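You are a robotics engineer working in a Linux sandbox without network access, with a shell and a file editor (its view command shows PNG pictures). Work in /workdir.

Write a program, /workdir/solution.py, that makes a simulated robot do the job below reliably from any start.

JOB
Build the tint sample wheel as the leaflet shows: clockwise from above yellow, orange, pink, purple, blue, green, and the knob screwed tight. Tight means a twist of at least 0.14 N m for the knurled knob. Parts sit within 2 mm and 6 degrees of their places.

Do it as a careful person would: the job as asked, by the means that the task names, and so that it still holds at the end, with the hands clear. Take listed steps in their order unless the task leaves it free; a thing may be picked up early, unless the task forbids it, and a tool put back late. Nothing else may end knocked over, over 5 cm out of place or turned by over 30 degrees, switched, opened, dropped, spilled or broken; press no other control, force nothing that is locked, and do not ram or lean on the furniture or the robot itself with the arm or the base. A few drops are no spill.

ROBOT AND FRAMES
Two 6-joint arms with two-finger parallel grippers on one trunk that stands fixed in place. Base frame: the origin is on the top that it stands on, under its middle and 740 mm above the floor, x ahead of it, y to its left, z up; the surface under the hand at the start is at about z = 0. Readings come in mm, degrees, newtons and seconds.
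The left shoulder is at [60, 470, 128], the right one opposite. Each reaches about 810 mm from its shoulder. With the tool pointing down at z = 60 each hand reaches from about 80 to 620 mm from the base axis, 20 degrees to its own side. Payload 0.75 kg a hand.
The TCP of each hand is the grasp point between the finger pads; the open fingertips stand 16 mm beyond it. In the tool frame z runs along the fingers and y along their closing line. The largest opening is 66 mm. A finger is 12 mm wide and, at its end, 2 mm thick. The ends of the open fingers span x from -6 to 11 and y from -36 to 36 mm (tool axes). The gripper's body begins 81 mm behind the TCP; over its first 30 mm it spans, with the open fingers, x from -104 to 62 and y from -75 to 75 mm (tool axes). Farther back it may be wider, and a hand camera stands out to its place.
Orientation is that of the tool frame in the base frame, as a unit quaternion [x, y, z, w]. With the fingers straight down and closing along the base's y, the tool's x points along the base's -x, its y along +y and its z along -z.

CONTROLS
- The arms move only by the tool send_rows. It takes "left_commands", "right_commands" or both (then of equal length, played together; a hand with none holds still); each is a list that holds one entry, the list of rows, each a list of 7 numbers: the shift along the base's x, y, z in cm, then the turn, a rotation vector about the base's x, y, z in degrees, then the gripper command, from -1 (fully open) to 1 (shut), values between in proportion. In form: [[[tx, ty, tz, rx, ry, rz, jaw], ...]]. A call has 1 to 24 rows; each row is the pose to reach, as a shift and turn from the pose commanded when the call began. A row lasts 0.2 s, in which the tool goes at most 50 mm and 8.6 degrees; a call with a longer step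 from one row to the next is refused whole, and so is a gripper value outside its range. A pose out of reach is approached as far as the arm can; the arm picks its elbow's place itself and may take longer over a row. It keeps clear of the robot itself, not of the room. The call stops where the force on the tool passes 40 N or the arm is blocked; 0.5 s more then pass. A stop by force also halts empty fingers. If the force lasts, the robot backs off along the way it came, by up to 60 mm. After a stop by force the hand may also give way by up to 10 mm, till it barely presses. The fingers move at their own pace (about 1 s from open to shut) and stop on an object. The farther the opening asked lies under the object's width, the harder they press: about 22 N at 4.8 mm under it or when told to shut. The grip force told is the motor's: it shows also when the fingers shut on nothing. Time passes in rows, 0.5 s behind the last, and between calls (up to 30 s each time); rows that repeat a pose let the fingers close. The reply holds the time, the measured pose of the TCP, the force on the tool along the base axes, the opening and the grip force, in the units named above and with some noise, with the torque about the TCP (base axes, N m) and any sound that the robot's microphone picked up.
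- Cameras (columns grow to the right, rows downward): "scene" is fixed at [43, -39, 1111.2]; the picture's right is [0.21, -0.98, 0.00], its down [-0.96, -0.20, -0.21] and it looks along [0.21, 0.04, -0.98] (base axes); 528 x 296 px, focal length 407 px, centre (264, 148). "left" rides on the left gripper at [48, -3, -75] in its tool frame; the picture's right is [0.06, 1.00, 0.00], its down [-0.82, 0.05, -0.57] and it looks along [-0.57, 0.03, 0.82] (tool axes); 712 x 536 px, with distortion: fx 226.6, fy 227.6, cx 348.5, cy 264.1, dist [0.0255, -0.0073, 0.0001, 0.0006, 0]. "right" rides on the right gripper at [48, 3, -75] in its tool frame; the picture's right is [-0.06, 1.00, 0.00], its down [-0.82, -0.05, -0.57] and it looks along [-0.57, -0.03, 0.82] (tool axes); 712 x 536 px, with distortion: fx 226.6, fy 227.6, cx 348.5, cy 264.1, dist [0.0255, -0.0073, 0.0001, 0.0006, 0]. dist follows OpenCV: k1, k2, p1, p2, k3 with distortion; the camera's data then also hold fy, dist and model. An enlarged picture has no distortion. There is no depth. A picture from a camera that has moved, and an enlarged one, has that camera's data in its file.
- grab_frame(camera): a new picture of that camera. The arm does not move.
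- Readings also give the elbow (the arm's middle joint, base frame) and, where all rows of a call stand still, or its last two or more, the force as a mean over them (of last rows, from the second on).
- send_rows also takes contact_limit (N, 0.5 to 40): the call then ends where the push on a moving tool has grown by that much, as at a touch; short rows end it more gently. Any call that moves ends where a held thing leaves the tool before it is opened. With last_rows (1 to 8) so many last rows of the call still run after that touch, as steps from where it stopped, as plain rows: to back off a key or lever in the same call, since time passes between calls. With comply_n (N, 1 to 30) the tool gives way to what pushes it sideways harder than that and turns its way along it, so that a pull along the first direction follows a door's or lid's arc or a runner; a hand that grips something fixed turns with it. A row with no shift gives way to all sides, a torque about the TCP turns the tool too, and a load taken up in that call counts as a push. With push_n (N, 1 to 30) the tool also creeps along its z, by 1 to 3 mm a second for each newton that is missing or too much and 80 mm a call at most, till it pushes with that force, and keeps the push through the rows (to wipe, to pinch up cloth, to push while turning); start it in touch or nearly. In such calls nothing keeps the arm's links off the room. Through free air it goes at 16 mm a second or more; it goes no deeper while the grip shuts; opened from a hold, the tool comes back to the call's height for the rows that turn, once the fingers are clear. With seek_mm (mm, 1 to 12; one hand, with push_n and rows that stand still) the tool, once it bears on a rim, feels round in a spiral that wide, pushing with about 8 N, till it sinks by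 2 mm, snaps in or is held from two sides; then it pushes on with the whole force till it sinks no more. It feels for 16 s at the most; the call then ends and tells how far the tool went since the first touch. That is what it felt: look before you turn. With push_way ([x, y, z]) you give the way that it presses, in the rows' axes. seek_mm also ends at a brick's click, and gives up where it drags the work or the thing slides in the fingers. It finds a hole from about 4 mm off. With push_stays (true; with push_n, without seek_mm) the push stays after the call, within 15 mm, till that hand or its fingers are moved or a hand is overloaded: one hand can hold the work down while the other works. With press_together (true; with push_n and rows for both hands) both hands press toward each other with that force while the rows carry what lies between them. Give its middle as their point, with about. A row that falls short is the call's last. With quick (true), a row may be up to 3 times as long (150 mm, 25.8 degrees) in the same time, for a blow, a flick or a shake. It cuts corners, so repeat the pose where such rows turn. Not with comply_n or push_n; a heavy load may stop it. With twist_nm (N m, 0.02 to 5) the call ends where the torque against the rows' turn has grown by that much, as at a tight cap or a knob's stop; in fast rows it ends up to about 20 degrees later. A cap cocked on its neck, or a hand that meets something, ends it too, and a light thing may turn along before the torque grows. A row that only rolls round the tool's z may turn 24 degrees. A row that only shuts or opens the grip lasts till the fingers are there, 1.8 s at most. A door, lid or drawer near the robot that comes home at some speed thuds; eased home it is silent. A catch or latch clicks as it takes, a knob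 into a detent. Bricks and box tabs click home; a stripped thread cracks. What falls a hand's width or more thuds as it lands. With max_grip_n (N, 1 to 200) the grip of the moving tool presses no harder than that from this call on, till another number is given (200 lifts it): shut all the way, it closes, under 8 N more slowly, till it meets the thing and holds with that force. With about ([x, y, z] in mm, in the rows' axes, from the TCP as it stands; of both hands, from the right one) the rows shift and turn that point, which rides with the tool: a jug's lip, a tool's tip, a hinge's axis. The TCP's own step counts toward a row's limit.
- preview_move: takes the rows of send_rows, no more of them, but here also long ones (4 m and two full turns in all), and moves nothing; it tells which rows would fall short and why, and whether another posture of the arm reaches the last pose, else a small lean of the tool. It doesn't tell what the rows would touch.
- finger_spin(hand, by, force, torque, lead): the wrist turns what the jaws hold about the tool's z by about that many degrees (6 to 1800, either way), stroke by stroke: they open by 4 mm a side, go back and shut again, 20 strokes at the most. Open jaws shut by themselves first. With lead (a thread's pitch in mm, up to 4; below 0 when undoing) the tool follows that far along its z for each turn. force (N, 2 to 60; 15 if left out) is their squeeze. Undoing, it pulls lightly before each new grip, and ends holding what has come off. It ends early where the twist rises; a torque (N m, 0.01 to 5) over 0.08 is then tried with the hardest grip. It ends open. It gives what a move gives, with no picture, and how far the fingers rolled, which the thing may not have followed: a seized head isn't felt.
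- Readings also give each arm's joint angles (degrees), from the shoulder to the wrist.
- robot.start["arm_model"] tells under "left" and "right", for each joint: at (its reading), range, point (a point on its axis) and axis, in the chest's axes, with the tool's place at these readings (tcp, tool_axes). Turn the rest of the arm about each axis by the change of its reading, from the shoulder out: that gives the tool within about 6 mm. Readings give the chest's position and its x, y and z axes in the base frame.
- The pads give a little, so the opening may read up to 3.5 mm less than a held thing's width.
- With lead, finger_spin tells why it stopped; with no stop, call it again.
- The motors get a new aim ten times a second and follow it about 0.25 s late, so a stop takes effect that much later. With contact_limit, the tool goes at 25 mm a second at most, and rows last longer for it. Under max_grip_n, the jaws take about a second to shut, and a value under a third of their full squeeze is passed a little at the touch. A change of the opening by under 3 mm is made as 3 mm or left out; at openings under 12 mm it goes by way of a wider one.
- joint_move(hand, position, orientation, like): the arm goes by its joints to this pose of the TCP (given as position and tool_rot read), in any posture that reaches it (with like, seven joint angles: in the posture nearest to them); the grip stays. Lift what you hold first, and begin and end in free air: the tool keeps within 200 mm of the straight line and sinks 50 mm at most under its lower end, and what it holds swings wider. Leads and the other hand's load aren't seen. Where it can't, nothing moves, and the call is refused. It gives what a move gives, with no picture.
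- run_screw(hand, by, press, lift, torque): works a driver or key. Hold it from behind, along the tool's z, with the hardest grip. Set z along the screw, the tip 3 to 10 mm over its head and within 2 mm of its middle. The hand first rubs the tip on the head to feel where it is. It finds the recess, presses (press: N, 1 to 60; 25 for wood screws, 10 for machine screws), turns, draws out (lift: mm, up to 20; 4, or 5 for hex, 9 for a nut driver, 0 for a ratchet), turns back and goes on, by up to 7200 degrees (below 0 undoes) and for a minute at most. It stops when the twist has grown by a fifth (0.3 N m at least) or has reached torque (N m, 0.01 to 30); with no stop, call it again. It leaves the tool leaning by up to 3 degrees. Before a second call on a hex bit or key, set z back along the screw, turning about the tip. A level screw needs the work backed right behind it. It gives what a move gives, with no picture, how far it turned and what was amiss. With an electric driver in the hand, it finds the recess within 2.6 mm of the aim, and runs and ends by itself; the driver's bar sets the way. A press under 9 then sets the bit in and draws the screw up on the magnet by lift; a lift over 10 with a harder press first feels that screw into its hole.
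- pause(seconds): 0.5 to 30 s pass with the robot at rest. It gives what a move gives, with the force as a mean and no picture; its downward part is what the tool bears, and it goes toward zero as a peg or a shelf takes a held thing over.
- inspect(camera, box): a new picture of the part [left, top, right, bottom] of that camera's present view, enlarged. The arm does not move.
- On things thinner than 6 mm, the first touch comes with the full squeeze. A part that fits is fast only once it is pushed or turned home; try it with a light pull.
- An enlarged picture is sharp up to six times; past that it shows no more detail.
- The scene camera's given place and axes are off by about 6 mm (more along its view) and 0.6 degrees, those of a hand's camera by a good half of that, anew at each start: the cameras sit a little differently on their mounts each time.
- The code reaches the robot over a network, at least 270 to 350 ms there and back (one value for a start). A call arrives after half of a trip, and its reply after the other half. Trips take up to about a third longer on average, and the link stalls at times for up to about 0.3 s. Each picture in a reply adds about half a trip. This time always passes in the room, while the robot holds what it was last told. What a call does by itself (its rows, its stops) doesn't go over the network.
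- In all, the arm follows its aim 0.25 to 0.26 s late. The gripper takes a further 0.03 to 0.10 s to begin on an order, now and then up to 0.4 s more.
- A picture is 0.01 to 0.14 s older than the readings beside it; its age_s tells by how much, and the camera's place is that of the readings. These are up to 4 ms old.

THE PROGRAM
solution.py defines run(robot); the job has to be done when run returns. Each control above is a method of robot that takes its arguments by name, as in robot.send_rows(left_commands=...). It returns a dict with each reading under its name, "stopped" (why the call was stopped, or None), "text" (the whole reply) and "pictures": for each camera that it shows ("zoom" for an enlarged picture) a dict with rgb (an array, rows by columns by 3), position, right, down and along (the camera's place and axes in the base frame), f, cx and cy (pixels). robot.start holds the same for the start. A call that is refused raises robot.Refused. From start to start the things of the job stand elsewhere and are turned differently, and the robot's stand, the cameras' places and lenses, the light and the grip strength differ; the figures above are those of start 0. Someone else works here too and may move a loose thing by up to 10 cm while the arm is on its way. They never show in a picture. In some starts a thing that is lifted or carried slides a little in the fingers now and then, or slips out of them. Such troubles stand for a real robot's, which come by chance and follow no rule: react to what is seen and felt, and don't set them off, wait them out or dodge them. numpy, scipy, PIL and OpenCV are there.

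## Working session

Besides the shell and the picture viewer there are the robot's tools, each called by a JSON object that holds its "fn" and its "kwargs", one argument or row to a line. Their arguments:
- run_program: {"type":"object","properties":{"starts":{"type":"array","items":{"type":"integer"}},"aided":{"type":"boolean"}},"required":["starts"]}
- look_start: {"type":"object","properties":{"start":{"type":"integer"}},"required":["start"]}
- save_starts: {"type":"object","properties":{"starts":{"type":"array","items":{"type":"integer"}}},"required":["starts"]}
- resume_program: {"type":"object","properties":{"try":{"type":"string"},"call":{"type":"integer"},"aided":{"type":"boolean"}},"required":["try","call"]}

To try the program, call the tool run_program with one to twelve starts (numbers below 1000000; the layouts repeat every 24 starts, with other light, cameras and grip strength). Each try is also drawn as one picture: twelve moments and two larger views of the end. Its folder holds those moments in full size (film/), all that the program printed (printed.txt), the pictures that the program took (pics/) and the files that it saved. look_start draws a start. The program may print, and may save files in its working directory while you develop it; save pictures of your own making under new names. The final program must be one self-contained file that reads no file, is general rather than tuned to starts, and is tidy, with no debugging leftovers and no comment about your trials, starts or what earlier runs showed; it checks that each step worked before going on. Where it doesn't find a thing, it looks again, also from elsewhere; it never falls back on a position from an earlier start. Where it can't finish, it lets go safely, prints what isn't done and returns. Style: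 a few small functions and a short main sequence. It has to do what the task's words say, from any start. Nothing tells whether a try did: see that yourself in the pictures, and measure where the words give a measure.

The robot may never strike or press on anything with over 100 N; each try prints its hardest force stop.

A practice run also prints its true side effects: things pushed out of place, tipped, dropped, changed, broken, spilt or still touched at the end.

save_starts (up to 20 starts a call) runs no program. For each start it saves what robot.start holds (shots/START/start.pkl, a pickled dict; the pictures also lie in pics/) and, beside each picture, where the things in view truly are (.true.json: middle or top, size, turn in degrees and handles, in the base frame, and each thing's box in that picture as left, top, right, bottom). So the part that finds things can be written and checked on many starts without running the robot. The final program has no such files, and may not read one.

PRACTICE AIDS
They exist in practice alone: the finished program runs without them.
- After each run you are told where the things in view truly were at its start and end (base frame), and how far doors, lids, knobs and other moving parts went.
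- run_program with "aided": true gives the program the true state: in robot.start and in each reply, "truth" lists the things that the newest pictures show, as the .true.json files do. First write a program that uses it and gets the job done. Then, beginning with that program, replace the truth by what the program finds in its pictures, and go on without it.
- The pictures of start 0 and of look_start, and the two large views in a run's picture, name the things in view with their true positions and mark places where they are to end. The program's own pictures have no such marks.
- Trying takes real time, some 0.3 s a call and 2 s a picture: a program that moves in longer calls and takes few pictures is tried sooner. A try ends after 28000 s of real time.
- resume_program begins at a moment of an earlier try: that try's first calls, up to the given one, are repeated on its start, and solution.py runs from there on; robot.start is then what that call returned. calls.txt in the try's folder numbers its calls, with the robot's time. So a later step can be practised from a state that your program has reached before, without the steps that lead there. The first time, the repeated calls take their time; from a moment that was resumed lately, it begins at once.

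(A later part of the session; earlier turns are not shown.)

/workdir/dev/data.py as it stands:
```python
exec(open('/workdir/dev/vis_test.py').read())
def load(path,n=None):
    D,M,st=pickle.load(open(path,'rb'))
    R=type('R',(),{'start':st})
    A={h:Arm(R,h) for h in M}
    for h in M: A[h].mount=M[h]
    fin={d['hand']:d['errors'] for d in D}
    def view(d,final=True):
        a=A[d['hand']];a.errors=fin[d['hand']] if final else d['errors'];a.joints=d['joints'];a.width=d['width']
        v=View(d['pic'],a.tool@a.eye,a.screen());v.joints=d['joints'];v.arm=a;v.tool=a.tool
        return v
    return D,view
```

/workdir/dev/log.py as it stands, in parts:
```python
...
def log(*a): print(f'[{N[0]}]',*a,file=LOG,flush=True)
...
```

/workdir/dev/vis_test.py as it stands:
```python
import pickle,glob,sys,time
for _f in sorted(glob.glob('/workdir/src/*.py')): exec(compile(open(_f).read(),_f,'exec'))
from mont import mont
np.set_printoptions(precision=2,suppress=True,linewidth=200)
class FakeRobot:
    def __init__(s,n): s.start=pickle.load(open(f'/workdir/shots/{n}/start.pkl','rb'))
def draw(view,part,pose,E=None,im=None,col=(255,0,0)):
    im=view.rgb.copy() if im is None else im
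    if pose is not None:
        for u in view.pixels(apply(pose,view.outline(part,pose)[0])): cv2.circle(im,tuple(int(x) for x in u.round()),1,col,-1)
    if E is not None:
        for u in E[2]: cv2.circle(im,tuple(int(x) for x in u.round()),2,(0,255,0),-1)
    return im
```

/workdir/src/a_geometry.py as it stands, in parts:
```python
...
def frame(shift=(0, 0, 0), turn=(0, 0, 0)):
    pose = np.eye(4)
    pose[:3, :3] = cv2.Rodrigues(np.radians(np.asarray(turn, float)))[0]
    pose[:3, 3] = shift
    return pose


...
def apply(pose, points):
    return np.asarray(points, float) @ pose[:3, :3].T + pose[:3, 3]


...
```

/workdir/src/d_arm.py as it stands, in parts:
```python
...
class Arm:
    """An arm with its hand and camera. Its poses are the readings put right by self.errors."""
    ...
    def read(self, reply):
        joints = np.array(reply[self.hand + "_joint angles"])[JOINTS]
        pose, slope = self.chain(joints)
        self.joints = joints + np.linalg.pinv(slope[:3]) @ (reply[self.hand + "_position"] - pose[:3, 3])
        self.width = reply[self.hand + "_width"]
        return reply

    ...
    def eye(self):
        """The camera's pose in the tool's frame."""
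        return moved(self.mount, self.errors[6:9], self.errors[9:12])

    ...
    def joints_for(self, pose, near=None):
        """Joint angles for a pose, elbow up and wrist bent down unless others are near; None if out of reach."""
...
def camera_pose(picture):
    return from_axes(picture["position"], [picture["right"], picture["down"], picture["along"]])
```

View /workdir/runs/016_start1/film.png

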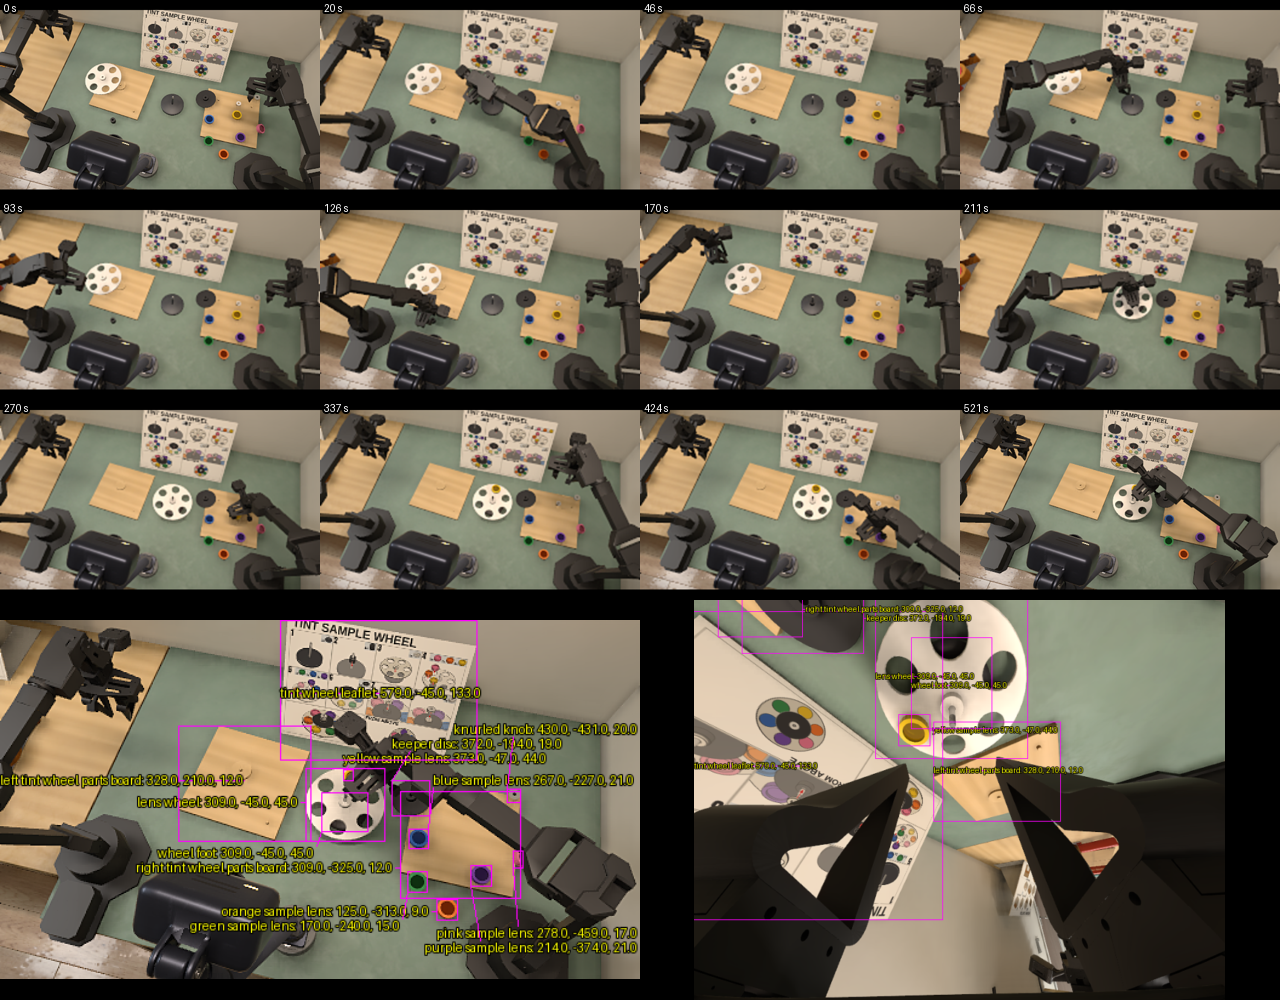

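```bash
cd /workdir && for s in 0 1 2 3; do echo start $s; grep -A12 STOPPED runs/016_start$s/log.txt | grep -E "^right_(position|tool|joint|elbow|force)" | tr '\n' ' ' | sed 's/right_position/\n/g' | cut -c1-220; echo; done; cat > /tmp/el.py <<'E'
exec(open('/workdir/dev/data.py').read())
a=Arm(FakeRobot(0),'right');print(a.pivots,a.axes,a.zero)
E
python3 /tmp/el.py; grep -n -i "wall" -r dev/*.py | head -3
```

```text
start 0

: [190.3, -338.5, 287.6] right_tool_rot: [0.044, 0.996, -0.034, 0.068] right_force: [-0.2, 0.5, 1.2] 
: [164.3, -303.4, 302.8] right_tool_rot: [0.052, 0.994, -0.016, 0.093] right_force: [-0.5, 1.4, 0.6] 
: [161.8, -302.8, 308.9] right_tool_rot: [0.057, 0.993, -0.018, 0.105] right_force: [1.3, 0.7, 0.9] 
: [163.9, -304.7, 309.6] right_tool_rot: [0.057, 0.993, -0.02, 0.104] right_force: [0.0, 1.2, 0.3] 
: [161.6, -301.5, 308.5] right_tool_rot: [0.053, 0.993, -0.017, 0.107] right_force: [-0.3, 0.2, 1.0] 
: [162.9, -302.9, 302.0] right_tool_rot: [0.056, 0.994, -0.018, 0.096] right_force: [-0.4, 0.5, 0.7] 
: [152.8, -295.4, 297.2] right_tool_rot: [0.025, 0.996, -0.013, 0.085] right_force: [1.3, 0.8, 0.7] 
: [160.8, -301.7, 309.1] right_tool_rot: [0.053, 0.993, -0.016, 0.104] right_force: [0.8, 0.2, 1.1] 

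start 1

: [192.4, -340.9, 290.9] right_tool_rot: [-0.011, 0.997, -0.036, 0.068] right_force: [-1.2, 1.5, -0.2] 
: [170.5, -246.8, 155.8] right_tool_rot: [-0.47, 0.869, 0.064, 0.138] right_force: [-1.3, -2.6, -3.3] 
: [175.7, -259.9, 196.0] right_tool_rot: [-0.345, 0.931, 0.035, 0.115] right_force: [-0.1, 2.1, 2.4] 
: [162.2, -250.0, 165.3] right_tool_rot: [-0.274, 0.946, 0.036, 0.168] right_force: [-1.3, -2.7, -2.6] 
: [148.7, -256.9, 177.4] right_tool_rot: [-0.225, 0.962, 0.018, 0.154] right_force: [-1.4, -1.8, -3.8] 
: [212.1, -293.8, 199.7] right_tool_rot: [-0.402, 0.906, 0.06, 0.12] right_force: [-2.0, -2.0, -4.0] 
: [208.4, -307.9, 219.1] right_tool_rot: [-0.291, 0.951, 0.041, 0.091] right_force: [4.8, 1.8, 1.9] 
: [179.0, -243.7, 169.2] right_tool_rot: [-0.547, 0.821, 0.082, 0.145] right_force: [-1.0, -2.8, -4.4] 
: [184.1, -265.1, 215.5] right_tool_rot: [-0.362, 0.925, 0.046, 0.105] right_force: [1.8, 2.9, 2.5] 
: [169.1, -243.6, 166.0] right_tool_rot: [-0.48, 0.864, 0.065, 0.137] right_force: [-0.5, -2.4, -2.9] 
: [173.0, -261.7, 213.8] right_tool_rot: [-0.308, 0.945, 0.031, 0.108] right_force: [-0.3, 3.2, 2.5] 
: [175.3, -266.8, 149.5] right_tool_rot: [-0.603, 0.788, 0.066, 0.107] right_force: [1.3, 1.8, 0.0] 
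: [181.1, -279.8, 181.2] right_tool_rot: [-0.462, 0.882, 0.041, 0.079] right_force: [0.0, 0.6, 2.5] 
: [178.6, -243.3, 167.1] right_tool_rot: [-0.541, 0.824, 0.084, 0.146] right_force: [-0.8, -2.5, -4.2] 
: [184.4, -262.6, 211.8] right_tool_rot: [-0.376, 0.919, 0.05, 0.11] right_force: [-0.1, 1.1, 2.0] 
: [169.8, -240.9, 169.8] right_tool_rot: [-0.468, 0.87, 0.072, 0.14] right_force: [-2.3, -2.5, -3.6] 
: [173.7, -265.3, 224.0] right_tool_rot: [-0.27, 0.957, 0.029, 0.105] right_force: [4.1, 4.1, 2.8] 
: [162.2, -251.8, 163.6] right_tool_rot: [-0.272, 0.947, 0.031, 0.17] right_force: [-1.0, -3.2, -3.6] 
: [148.1, -269.2, 170.3] right_tool_rot: [-0.691, 0.714, 0.1, 0.051] right_force: [0.3, -2.0, -4.1] 
: [211.3, -301.4, 181.4] right_tool_rot: [-0.18, 0.974, -0.014, 0.137] right_force: [1.4, 3.4, 2.3] 
: [202.0, -312.8, 188.7] right_tool_rot: [-0.114, 0.987, -0.032, 0.108] right_force: [4.0, 4.8, 2.2] 

start 2

: [199.1, -359.3, 285.1] right_tool_rot: [0.07, 0.995, -0.049, 0.049] right_force: [10.6, -5.7, 0.8] 
: [156.7, -306.9, 307.4] right_tool_rot: [0.038, 0.994, -0.044, 0.093] right_force: [1.2, 1.2, 0.8] 
: [157.2, -307.2, 309.6] right_tool_rot: [0.038, 0.993, -0.044, 0.098] right_force: [1.6, 0.9, 1.2] 
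: [163.1, -306.5, 293.3] right_tool_rot: [0.051, 0.995, -0.041, 0.08] right_force: [3.6, 2.2, 0.2] 
: [157.0, -297.5, 305.3] right_tool_rot: [0.024, 0.995, -0.023, 0.093] right_force: [-1.1, -0.5, -0.8] 
: [157.9, -302.7, 304.9] right_tool_rot: [0.035, 0.994, -0.035, 0.095] right_force: [5.7, 2.7, 1.8] 
: [158.5, -298.0, 305.8] right_tool_rot: [0.027, 0.995, -0.022, 0.093] right_force: [-0.5, -2.3, -2.2] 
: [158.2, -302.7, 301.2] right_tool_rot: [0.033, 0.995, -0.037, 0.089] right_force: [3.7, 1.8, 0.9] 

start 3

: [212.7, -300.2, 162.4] right_tool_rot: [-0.124, 0.981, 0.047, 0.144] right_force: [-0.5, -0.8, -3.4] 
: [209.5, -300.9, 200.5] right_tool_rot: [-0.05, 0.99, 0.04, 0.127] right_force: [0.2, 3.0, 3.0] 
: [220.4, -287.9, 178.2] right_tool_rot: [-0.248, 0.952, 0.076, 0.164] right_force: [-1.5, -0.7, -3.0] 
: [216.5, -294.5, 214.0] right_tool_rot: [-0.156, 0.976, 0.058, 0.14] right_force: [3.8, 1.6, 2.3] 
: [222.2, -287.9, 179.2] right_tool_rot: [-0.248, 0.951, 0.076, 0.169] right_force: [0.4, -1.3, -2.2] 
: [216.9, -290.4, 210.1] right_tool_rot: [-0.161, 0.974, 0.068, 0.143] right_force: [1.7, 3.9, 3.2] 
: [224.1, -317.5, 175.4] right_tool_rot: [-0.311, 0.933, 0.081, 0.163] right_force: [-1.6, -1.5, -3.1] 
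: [216.4, -314.3, 213.2] right_tool_rot: [-0.207, 0.968, 0.069, 0.122] right_force: [2.9, 1.4, 2.9] 
: [221.1, -289.1, 176.1] right_tool_rot: [-0.248, 0.952, 0.073, 0.166] right_force: [0.9, -1.3, -3.2] 
: [216.4, -292.6, 213.1] right_tool_rot: [-0.156, 0.976, 0.063, 0.142] right_force: [2.7, 2.2, 0.4] 
: [218.9, -283.4, 179.9] right_tool_rot: [-0.25, 0.951, 0.076, 0.166] right_force: [-1.3, -1.2, -2.8] 
: [212.1, -287.2, 216.0] right_tool_rot: [-0.154, 0.976, 0.061, 0.139] right_force: [0.5, 3.6, 2.0] 
: [222.4, -291.2, 176.8] right_tool_rot: [-0.243, 0.953, 0.073, 0.165] right_force: [0.7, -0.4, -3.5] 
: [215.4, -291.9, 211.1] right_tool_rot: [-0.166, 0.974, 0.062, 0.139] right_force: [1.8, 2.7, 1.8] 
: [219.1, -286.0, 176.8] right_tool_rot: [-0.248, 0.952, 0.077, 0.164] right_force: [-1.7, -0.3, -2.7] 
: [215.5, -292.2, 214.9] right_tool_rot: [-0.143, 0.978, 0.064, 0.138] right_force: [0.7, 3.7, 2.7] 

[[  60.1 -469.7   80. ]
 [  60.1 -469.7  128. ]
 [   2.7 -489.4  427.8]
 [ 188.3 -425.6  466.3]
 [ 281.1 -393.7  485.6]
 [ 279.4 -394.4  380.9]] [[ 0.    0.    1.  ]
 [-0.33  0.95  0.  ]
 [-0.33  0.95  0.  ]
 [ 0.93  0.32  0.19]
 [-0.32  0.95 -0.  ]
 [-0.02 -0.01 -1.  ]] [ 18.97 -22.67 101.56  -0.03 102.14  19.47]
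```

View /workdir/pics/sc.png

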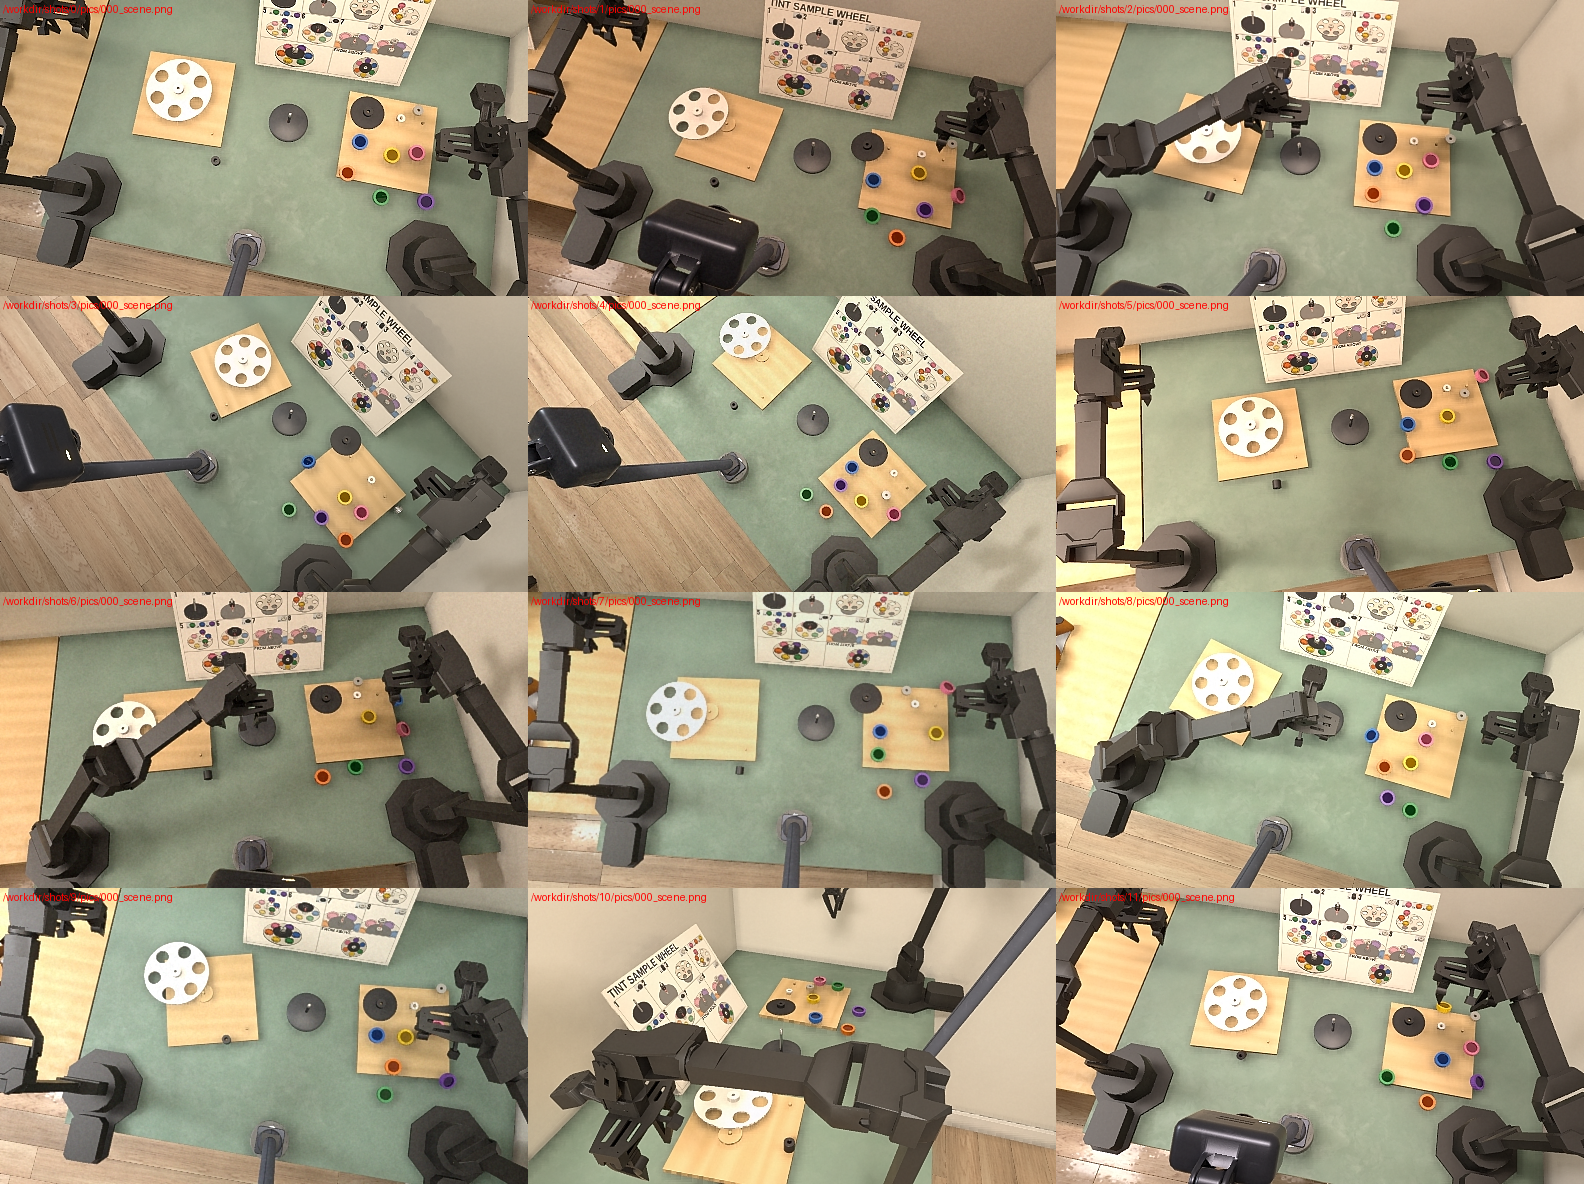

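```bash
cd /workdir && cat > /tmp/el.py <<'E'
exec(open('/workdir/dev/data.py').read())
import re
def elbow(a,j):
    p=a.pivots[2]
    for k in (1,0):
        p=a.pivots[k]+apply(frame(turn=a.axes[k]*(j[k]-a.zero[k])),p-a.pivots[k])
    return p
for s in range(4):
    a=Arm(FakeRobot(s),'right')
    t=open(f'runs/016_start{s}/log.txt').read()
    for m in re.finditer(r'STOPPED(.*?)right_position: (\[.*?\])\nright_tool_rot: (\[.*?\])',t,re.S):
        P=np.eye(4);P[:3,:3]=Rotation.from_quat(eval(m[3])).as_matrix();P[:3,3]=eval(m[2])
        j=a.joints_for(P);print(s,P[:3,3].round(),j.round(),elbow(a,j).round(),m[1][10:32],'upper' in m[1])
for s in range(12):
    st=FakeRobot(s).start;print(s,st['right_elbow'],st['right_joint angles'],st['left_elbow'],st['chest position'],np.round(st['pictures']['scene']['position']))
# wall from the scene pictures: mat/wall border
for s,px in((0,[(513,60),(505,130)]),(7,[(484,70),(488,290)]),(9,[(515,60),(510,200)]),(8,[(495,70),(480,110)])):
    p=FakeRobot(s).start['pictures']['scene'];C=camera_pose(p)
    for u in px:
        d=C[:3,:3]@[(u[0]-p['cx'])/p['f'],(u[1]-p['cy'])/p['f'],1];print(s,(C[:3,3]-d*C[2,3]/d[2]).round())
E
python3 /tmp/el.py
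```

```text
0 [ 190. -338.  288.] [ 55. -33. 109.  -9. 103.  58.] [  -5. -561.  413.]  stopped in row 12 (ri True
0 [ 164. -303.  303.] [ 69. -31. 105. -11. 104.  72.] [  23. -564.  417.]  stopped in row 14 (ri True
0 [ 162. -303.  309.] [ 71. -30. 104. -13. 105.  74.] [  27. -565.  417.]  stopped in row 17 (ri True
0 [ 164. -305.  310.] [ 70. -30. 103. -13. 105.  73.] [  26. -564.  417.]  stopped in row 17 (ri True
0 [ 162. -302.  308.] [ 71. -30. 104. -13. 105.  74.] [  28. -565.  417.]  stopped in row 17 (ri True
0 [ 163. -303.  302.] [ 70. -31. 105. -11. 104.  73.] [  25. -564.  417.]  stopped in row 14 (ri True
0 [ 153. -295.  297.] [ 72. -30. 105. -10. 103.  72.] [  29. -565.  417.]  stopped in row 1 (rig True
0 [ 161. -302.  309.] [ 71. -30. 103. -12. 105.  74.] [  28. -565.  417.]  stopped in row 17 (ri True
1 [ 192. -341.  291.] [ 54. -33. 108.  -9. 103.  50.] [  -7. -561.  412.]  stopped in row 12 (ri True
1 [ 170. -247.  156.] [ 67. -31. 134.  -5.  60.  12.] [  20. -563.  417.]  stopped in row 12 (ri True
1 [ 176. -260.  196.] [ 67. -31. 126.  -7.  73.  27.] [  20. -563.  416.]  stopped in row 8 (rig True
1 [ 162. -250.  165.] [ 77. -30. 133. -16.  65.  50.] [  38. -568.  417.]  stopped in row 12 (ri True
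1 [ 149. -257.  177.] [ 81. -31. 130. -16.  72.  58.] [  44. -570.  417.]  stopped in row 6 (rig True
1 [ 212. -294.  200.] [ 49. -34. 128.   0.  71.   1.] [ -19. -560.  409.]  stopped in row 14 (ri True
1 [ 208. -308.  219.] [ 49. -34. 123.  -2.  80.  15.] [ -19. -560.  410.]  stopped in row 7 (rig True
1 [ 179. -244.  169.] [ 62. -31. 132.   0.  60.  -6.] [  11. -562.  416.]  stopped in row 11 (ri True
1 [ 184. -265.  216.] [ 62. -31. 122.  -4.  76.  20.] [  11. -562.  416.]  stopped in row 9 (rig True
1 [ 169. -244.  166.] [ 67. -31. 132.  -4.  62.  11.] [  21. -563.  417.]  stopped in row 12 (ri True
1 [ 173. -262.  214.] [ 67. -31. 122.  -7.  78.  32.] [  21. -564.  417.]  stopped in row 8 (rig True
1 [ 175. -267.  150.] [ 58. -32. 135.   3.  62. -18.] [   4. -561.  415.]  stopped in row 13 (ri True
1 [ 181. -280.  181.] [ 58. -32. 129.  -1.  73.   3.] [   3. -561.  414.]  stopped in row 9 (rig True
1 [ 179. -243.  167.] [ 62. -31. 133.   0.  59.  -5.] [  11. -562.  415.]  stopped in row 11 (ri True
1 [ 184. -263.  212.] [ 62. -31. 123.  -4.  75.  18.] [  11. -562.  415.]  stopped in row 9 (rig True
1 [ 170. -241.  170.] [ 67. -31. 132.  -4.  61.  12.] [  21. -564.  416.]  stopped in row 12 (ri True
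1 [ 174. -265.  224.] [ 67. -31. 120.  -7.  80.  36.] [  20. -564.  416.]  stopped in row 9 (rig True
1 [ 162. -252.  164.] [ 78. -30. 133. -17.  66.  51.] [  38. -568.  417.]  stopped in row 12 (ri True
1 [ 148. -269.  170.] [ 57. -32. 131.  10.  72. -33.] [   2. -561.  414.]  stopped in row 8 (rig True
1 [ 211. -301.  181.] [ 59. -32. 129. -13.  73.  41.] [   6. -562.  415.]  stopped in row 14 (ri True
1 [ 202. -313.  189.] [ 59. -32. 128. -12.  80.  48.] [   5. -562.  415.]  stopped in row 4 (rig True
2 [ 199. -359.  285.] [ 47. -33. 109.  -8. 104.  53.] [ -16. -553.  412.]  stopped in row 12 (ri True
2 [ 157. -307.  307.] [ 72. -29. 103. -12. 108.  72.] [  30. -561.  418.]  stopped in row 17 (ri True
2 [ 157. -307.  310.] [ 72. -30. 103. -13. 108.  73.] [  31. -562.  418.]  stopped in row 17 (ri True
2 [ 163. -306.  293.] [ 68. -30. 106. -11. 105.  72.] [  25. -559.  418.]  stopped in row 14 (ri True
2 [ 157. -298.  305.] [ 72. -29. 103. -11. 105.  71.] [  30. -561.  418.]  stopped in row 13 (ri True
2 [ 158. -303.  305.] [ 72. -30. 104. -12. 106.  72.] [  30. -561.  418.]  stopped in row 17 (ri True
2 [ 158. -298.  306.] [ 71. -30. 103. -11. 105.  71.] [  29. -561.  418.]  stopped in row 13 (ri True
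2 [ 158. -303.  301.] [ 71. -29. 104. -11. 106.  72.] [  29. -560.  419.]  stopped in row 17 (ri True
3 [ 213. -300.  162.] [ 56. -34. 135. -10.  64.  44.] [  -8. -569.  409.]  stopped in row 13 (ri True
3 [ 210. -301.  200.] [ 56. -34. 127.  -9.  75.  52.] [  -5. -569.  410.]  stopped in row 5 (rig True
3 [ 220. -288.  178.] [ 52. -35. 133.  -5.  62.  25.] [ -16. -568.  408.]  stopped in row 11 (ri True
3 [ 216. -294.  214.] [ 54. -35. 125.  -7.  73.  37.] [ -12. -568.  409.]  stopped in row 6 (rig True
3 [ 222. -288.  179.] [ 52. -35. 133.  -6.  61.  25.] [ -16. -568.  407.]  stopped in row 11 (ri True
3 [ 217. -290.  210.] [ 54. -35. 126.  -6.  71.  36.] [ -12. -568.  409.]  stopped in row 6 (rig True
3 [ 224. -318.  175.] [ 42. -40. 136.   1.  62.   5.] [ -48. -567.  397.]  stopped in row 14 (ri True
3 [ 216. -314.  213.] [ 46. -37. 127.  -1.  74.  22.] [ -33. -567.  403.]  stopped in row 7 (rig False
3 [ 221. -289.  176.] [ 52. -35. 134.  -6.  61.  25.] [ -16. -568.  408.]  stopped in row 11 (ri True
3 [ 216. -293.  213.] [ 54. -35. 126.  -7.  72.  37.] [ -12. -568.  409.]  stopped in row 6 (rig True
3 [ 219. -283.  180.] [ 54. -35. 133.  -6.  62.  26.] [ -12. -568.  409.]  stopped in row 11 (ri True
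3 [ 212. -287.  216.] [ 56. -34. 125.  -7.  73.  39.] [  -6. -568.  410.]  stopped in row 6 (rig False
3 [ 222. -291.  177.] [ 52. -35. 134.  -5.  62.  25.] [ -17. -568.  407.]  stopped in row 11 (ri True
3 [ 215. -292.  211.] [ 54. -34. 126.  -6.  72.  36.] [ -11. -568.  409.]  stopped in row 6 (rig True
3 [ 219. -286.  177.] [ 53. -35. 133.  -5.  61.  25.] [ -14. -568.  408.]  stopped in row 11 (ri True
3 [ 216. -292.  215.] [ 54. -34. 125.  -6.  73.  38.] [ -11. -568.  409.]  stopped in row 6 (rig True
0 [3.1, -490.1, 428.0] [19.0, -22.7, 0.0, 101.6, 0.0, 102.1, 19.5] [103.9, 469.9, 431.2] [0.1, 0.3, 128.0] [  43.  -39. 1111.]
1 [10.0, -491.8, 429.1] [24.0, -21.6, 0.0, 104.0, 0.0, 98.5, 23.6] [100.9, 469.9, 431.0] [0.0, 0.1, 128.0] [-176. -118. 1076.]
2 [49.0, -474.9, 434.0] [24.2, -13.5, 0.0, 91.8, -0.1, 102.8, 24.1] [166.9, 247.0, 308.1] [0.1, -0.2, 127.9] [ -84. -136. 1048.]
3 [58.0, -469.9, 434.1] [5.5, -11.6, 0.0, 82.8, 0.0, 109.7, 5.4] [100.0, 469.9, 431.1] [0.1, -0.0, 128.0] [  37. -251. 1128.]
4 [38.0, -469.1, 433.0] [-2.6, -15.5, 0.0, 103.5, -0.1, 93.0, -3.0] [98.8, 470.0, 431.0] [0.1, 0.0, 128.1] [  32. -263. 1103.]
5 [3.0, -490.1, 427.9] [19.2, -22.6, 0.0, 103.3, -0.1, 100.3, 19.1] [102.0, 470.0, 431.0] [-0.1, 0.1, 128.2] [ -71.  118. 1110.]
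6 [12.1, -485.9, 430.1] [18.7, -20.7, 0.0, 107.5, 0.0, 94.3, 18.6] [166.0, 250.8, 314.1] [0.1, 0.1, 127.9] [-111.  -12. 1080.]
7 [8.9, -488.1, 429.1] [19.8, -21.4, 0.0, 99.7, 0.0, 102.7, 19.6] [104.9, 470.0, 430.8] [0.0, 0.2, 127.9] [   3.    1. 1168.]
8 [58.8, -470.1, 434.1] [5.6, -11.5, 0.0, 89.5, -0.1, 103.0, 5.5] [170.8, 237.9, 292.7] [0.0, -0.1, 127.9] [  98. -113. 1108.]
9 [53.9, -474.0, 434.0] [36.1, -12.6, 0.0, 90.5, 0.0, 103.1, 35.9] [106.0, 470.2, 430.0] [-0.0, -0.0, 128.1] [  92.   25. 1117.]
10 [47.1, -478.0, 434.0] [30.4, -14.1, 0.0, 86.7, 0.0, 108.3, 30.3] [99.8, 469.8, 430.9] [-0.1, 0.0, 128.0] [103. 775. 708.]
11 [61.9, -467.9, 433.9] [36.2, -10.7, 0.0, 82.0, -0.1, 109.6, 35.9] [100.0, 470.1, 431.0] [-0.1, -0.2, 128.0] [-155.  -96. 1083.]
0 [ 692. -650.    0.]
0 [ 473. -644.    0.]
7 [ 540. -638.    0.]
7 [-104. -621.    0.]
9 [ 661. -631.    0.]
9 [ 248. -639.    0.]
8 [ 734. -673.    0.]
8 [ 594. -652.    0.]
```

```bash
cd /workdir && grep -E '^\[' runs/016_start1/log.txt | sed -n '/mount left lens wheel/,/mount right orange/p' | cut -c1-170; grep -E '^\[' runs/016_start2/log.txt | sed -n '/mount left spacer/,/mount left lens/p' | grep -v ' F \[' | cut -c1-170
```

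```text
[84] > mount left lens wheel
[84] > is_seated left lens wheel
[84] < is_seated False
[84] > find left lens wheel
[87]    locate lens wheel sup 0.96 n 634 <[359.97 325.6   12.6 ] z[0.   0.07 1.  ]> 
[87] > pick left lens wheel view
[87] > plan_grasp left lens wheel view 47.80
[87] < plan_grasp <[360.52 327.04  36.7 ] z[ 0.15 -0.15 -0.98]>
[88]    open_to 47.80 -> 47.8
[91]    locate lens wheel sup 0.96 n 479 <[360.27 325.65  12.75] z[0.   0.07 1.  ]> d [ 0.3   0.05  0.14 -0.07 -0.1  -0.  ]
[92]        [ 0.03 -0.06 11.79] F [ 0.  -1.1  3.4]
[93]        [-1.06  0.41  7.16] F [ 2.4 -1.4  2.2]
[94]        [ 0.04 -0.32  4.92] F [ 1.9 -1.4  1.4]
[95]        [-0.17  0.37  2.62] F [ 1.8 -1.3  1.8]
[96]        [ 0.17  0.72 -0.71] F [ 3.3 -0.6  1.6]
[96]    lower -> -0.71 tilt [ 0.22  0.24 -0.21] joints [ 22.   2. 128.  10.  39. -16.]
[97]    open_to 0.00 -> 28.8
[98] > insert left lens wheel
[99] > measure_load left lens wheel
[100]    locate lens wheel sup 0.82 n 319 <[312.9  -40.48 109.93] z[ 0.   -0.01  1.  ]> d [ 0.27  0.64  3.15 -0.25  0.01  0.01]
[101]    locate STAND sup 0.00 n 0 None 
[102]        [ 0.73 -1.66  7.41] F [  7.3 -14.6  -0.2]
[103]        [-0.38  0.55  6.84] F [  6.6 -13.9  -1.3]
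[104]        [-0.27 -0.33  4.82] F [  7.3 -13.6   0.7]
[105]        [-0.03 -0.83  4.42] F [  7.3 -13.    1.6]
[106]        [ 0.08 -0.46  4.32] F [  4.6 -10.   -0.5]
[107]        [ 0.12 -0.28  2.33] F [  6.2 -11.2   1. ]
[108]        [ 0.32 -0.22 -0.07] F [  7.1 -12.3  -0.4]
[108]    lower -> -0.07 tilt [-0.05 -0.35 -0.35] joints [64. 39. 54.  1. 77. -0.]
[108] < insert <[308.74 -41.64  59.06] z[ 0.09 -0.15 -0.99]>
[109] > release left lens wheel
[110]    open_to 39.80 -> 39.8
[111] > is_seated left lens wheel
[113]    locate STAND sup 0.90 n 593 <[308.83 -41.86  -0.57] z[-0.  0.  1.]> d [ 0.26 -0.04 -0.42  0.35  0.16 -0.14]
[114]    locate lens wheel sup 0.91 n 570 <[308.9  -41.79  35.46] z[-0.  0.  1.]> d [ 0.1   0.02  0.04 -0.03  0.   -0.  ]
[114] < is_seated True
[116] > mount right yellow lens
[116] > is_seated right yellow lens
[116] < is_seated False
[116] > find right yellow lens
[117] STOPPED send_rows stopped in row 12 (right hand): the arm was blocked (upper arm on something outside); the commanded pose is now the measured one t: 228.1
[117] ! find Trouble('a move was cut short (stopped in row 12 (right hand): the arm was blocked (upper arm on something outside); the commanded pose is now the measured o
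[117] > back_off right yellow lens
[118]    open_to 52.50 -> 52.0
[118] > find_stand right
[121]    locate STAND sup 0.93 n 667 <[308.74 -42.1   -0.4 ] z[ 0. -0.  1.]> d [-0.09 -0.24  0.17  0.16  0.13 -0.41]
[121] > is_seated right yellow lens
[121] < is_seated False
[121] > find right yellow lens
[130]    locate yellow lens sup 0.87 n 128 <[ 318.37 -343.97   11.03] z[0.   0.01 1.  ]> 
[130] > pick right yellow lens view
[130] > plan_grasp right yellow lens view 60.50
[130] < plan_grasp <[ 318.82 -343.66   35.68] z[ 0.14  0.1  -0.98]>
[131]    open_to 60.50 -> 61.0
[134]    locate yellow lens sup 0.92 n 133 <[ 318.39 -343.79   10.79] z[0. 0. 1.]> d [ 0.02  0.18 -0.24  0.4  -0.07 -0.  ]
[135]        [ 0.26  0.16 12.9 ] F [0.7 0.4 2.1]
[136]        [-0.36 -0.15 10.  ] F [1.4 0.2 2.6]
[137]        [-0.09 -0.04  6.15] F [1.6 0.  2.6]
[138]        [0.35 0.9  3.91] F [2.1 0.5 2.8]
[139]        [-0.03 -1.29  2.38] F [1.7 0.  2.6]
[140]        [-1.46  0.6  -0.34] F [1.6 0.6 1.8]
[140]    lower -> -0.34 tilt [ 0.12  0.14 -0.04] joints [ 25.  -6. 137.   1.  40. -12.]
[141]    open_to 0.00 -> 41.8
[142] > insert right yellow lens
[144] > measure_load right yellow lens
[145]    locate yellow lens sup 0.86 n 107 <[372.45 -40.73  67.62] z[-0.01 -0.03  1.  ]> d [-1.23  1.27  2.04  0.95 -0.03  0.01]
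[146]    locate STAND sup 0.84 n 248 <[308.73 -41.79  -0.51] z[ 0.01 -0.    1.  ]> d [-0.01  0.31 -0.11  0.06  0.22 -0.06]
[147]        [-1.89 -1.59  9.64] F [-6.7 -8.4 -1.3]
[148]        [0.29 0.05 8.67] F [-3.3 -3.6  1.6]
[149]        [1.55 1.34 7.61] F [0.3 2.3 2.8]
[150]        [-0.47 -0.26  4.69] F [1.8 3.6 1.3]
[151]        [ 0.81 -0.03  1.52] F [2.2 4.  2.6]
[152]        [ 0.63 -0.01  0.33] F [1.5 2.3 1.2]
[152]    lower -> 0.33 tilt [-0.22  0.08  0.44] joints [54. 33. 75. -1. 65. -4.]
[152] < insert <[372.55 -44.38  60.28] z[ 0.09  0.13 -0.99]>
[152] > release right yellow lens
[153]    open_to 52.50 -> 52.8
[154] > is_seated right yellow lens
[157]    locate STAND sup 0.88 n 656 <[308.67 -41.88  -0.55] z[ 0. -0.  1.]> d [-0.06 -0.09 -0.04 -0.08 -0.28 -0.53]
[158]    locate yellow lens sup 0.84 n 125 <[373.05 -44.56  34.95] z[-0.  0.  1.]> d [ 0.4  -0.47 -0.47 -0.18 -0.2  -0.  ]
[158] < is_seated True
[158] > mount right orange lens
[44] > mount left spacer sleeve
[44] > is_seated left spacer sleeve
[44] < is_seated False
[44] > find left spacer sleeve
[55]    locate spacer sleeve sup 0.96 n 99 <[194.73 176.22  11.35] z[-0.97  0.23  0.02]> 
[55] > pick left spacer sleeve view
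[55] > plan_grasp left spacer sleeve view 41.80
[55] < plan_grasp <[174.97 180.79  21.21] z[ 0.68 -0.16 -0.72]>
[56]    open_to 41.80 -> 42.0
[61]    locate spacer sleeve sup 0.92 n 87 <[194.26 176.32  11.54] z[-0.98  0.21 -0.01]> d [-0.47  0.1   0.18 -0.3  -1.36  0.73]
[67]    lower -> -0.92 tilt [-0.49  0.64  1.48] joints [ 99.   8. 138. -64.  51. 137.]
[68]    open_to 0.00 -> 22.5
[69] > measure_load left spacer sleeve
[70]    locate spacer sleeve sup 0.89 n 71 <[194.48 175.67 130.87] z[-0.98  0.21 -0.01]> d [-1.19  0.94  2.31 -0.04 -0.17  0.55]
[70] > set_down left spacer sleeve
[82]    lower -> 0.36 tilt [-0.15  0.15  0.75] joints [ 83.  40.  74. -20.  92. -31.]
[82] > release left spacer sleeve
[83]    open_to 33.80 -> 33.6
[84] > is_seated left spacer sleeve
[84] < is_seated False
[84] > find left spacer sleeve
[87]    locate spacer sleeve sup 0.91 n 85 <[194.08  60.96   0.26] z[0.   0.01 1.  ]> 
[87] > pick left spacer sleeve view
[87] > plan_grasp left spacer sleeve view 41.80
[87] < plan_grasp <[193.73  62.33  25.03] z[ 0.08 -0.33 -0.94]>
[88]    open_to 41.80 -> 41.4
[91]    locate spacer sleeve sup 0.90 n 84 <[194.06  60.78  -0.13] z[-0.    0.01  1.  ]> d [-0.01 -0.18 -0.39 -0.24 -0.02  0.  ]
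[98]    lower -> -0.34 tilt [ 0.08  0.2  -0.21] joints [ 74.  14. 116.  -1.  30.  -1.]
[99]    open_to 0.00 -> 22.5
[100] > insert left spacer sleeve
[101] > measure_load left spacer sleeve
[102]    locate spacer sleeve sup 0.95 n 76 <[324.95 -44.1  113.42] z[ 0.   -0.01  1.  ]> d [0.94 1.04 2.53 0.47 0.55 0.01]
[103]    locate STAND sup 0.89 n 196 <[323.1  -43.11   0.2 ] z[-0.  0.  1.]> d [ 0.08  0.23  0.2  -0.02 -0.03  0.  ]
[109]    lower -> 0.47 tilt [-0.04 -0.14 -0.07] joints [66. 31. 70. -4. 58.  4.]
[109] < insert <[321.37 -40.71  38.49] z[ 0.16 -0.31 -0.94]>
[110] > release left spacer sleeve
[111]    open_to 33.80 -> 33.6
[112] > is_seated left spacer sleeve
[115]    locate STAND sup 0.82 n 247 <[322.84 -43.13  -0.16] z[-0. -0.  1.]> d [-0.26 -0.02 -0.36  0.11 -0.11  0.  ]
[116]    locate spacer sleeve sup 0.91 n 75 <[322.29 -43.41  14.72] z[-0.01  0.    1.  ]> d [-0.51 -0.26  0.88 -0.21 -0.4  -0.  ]
[116] < is_seated True
[116] > mount left lens wheel
```

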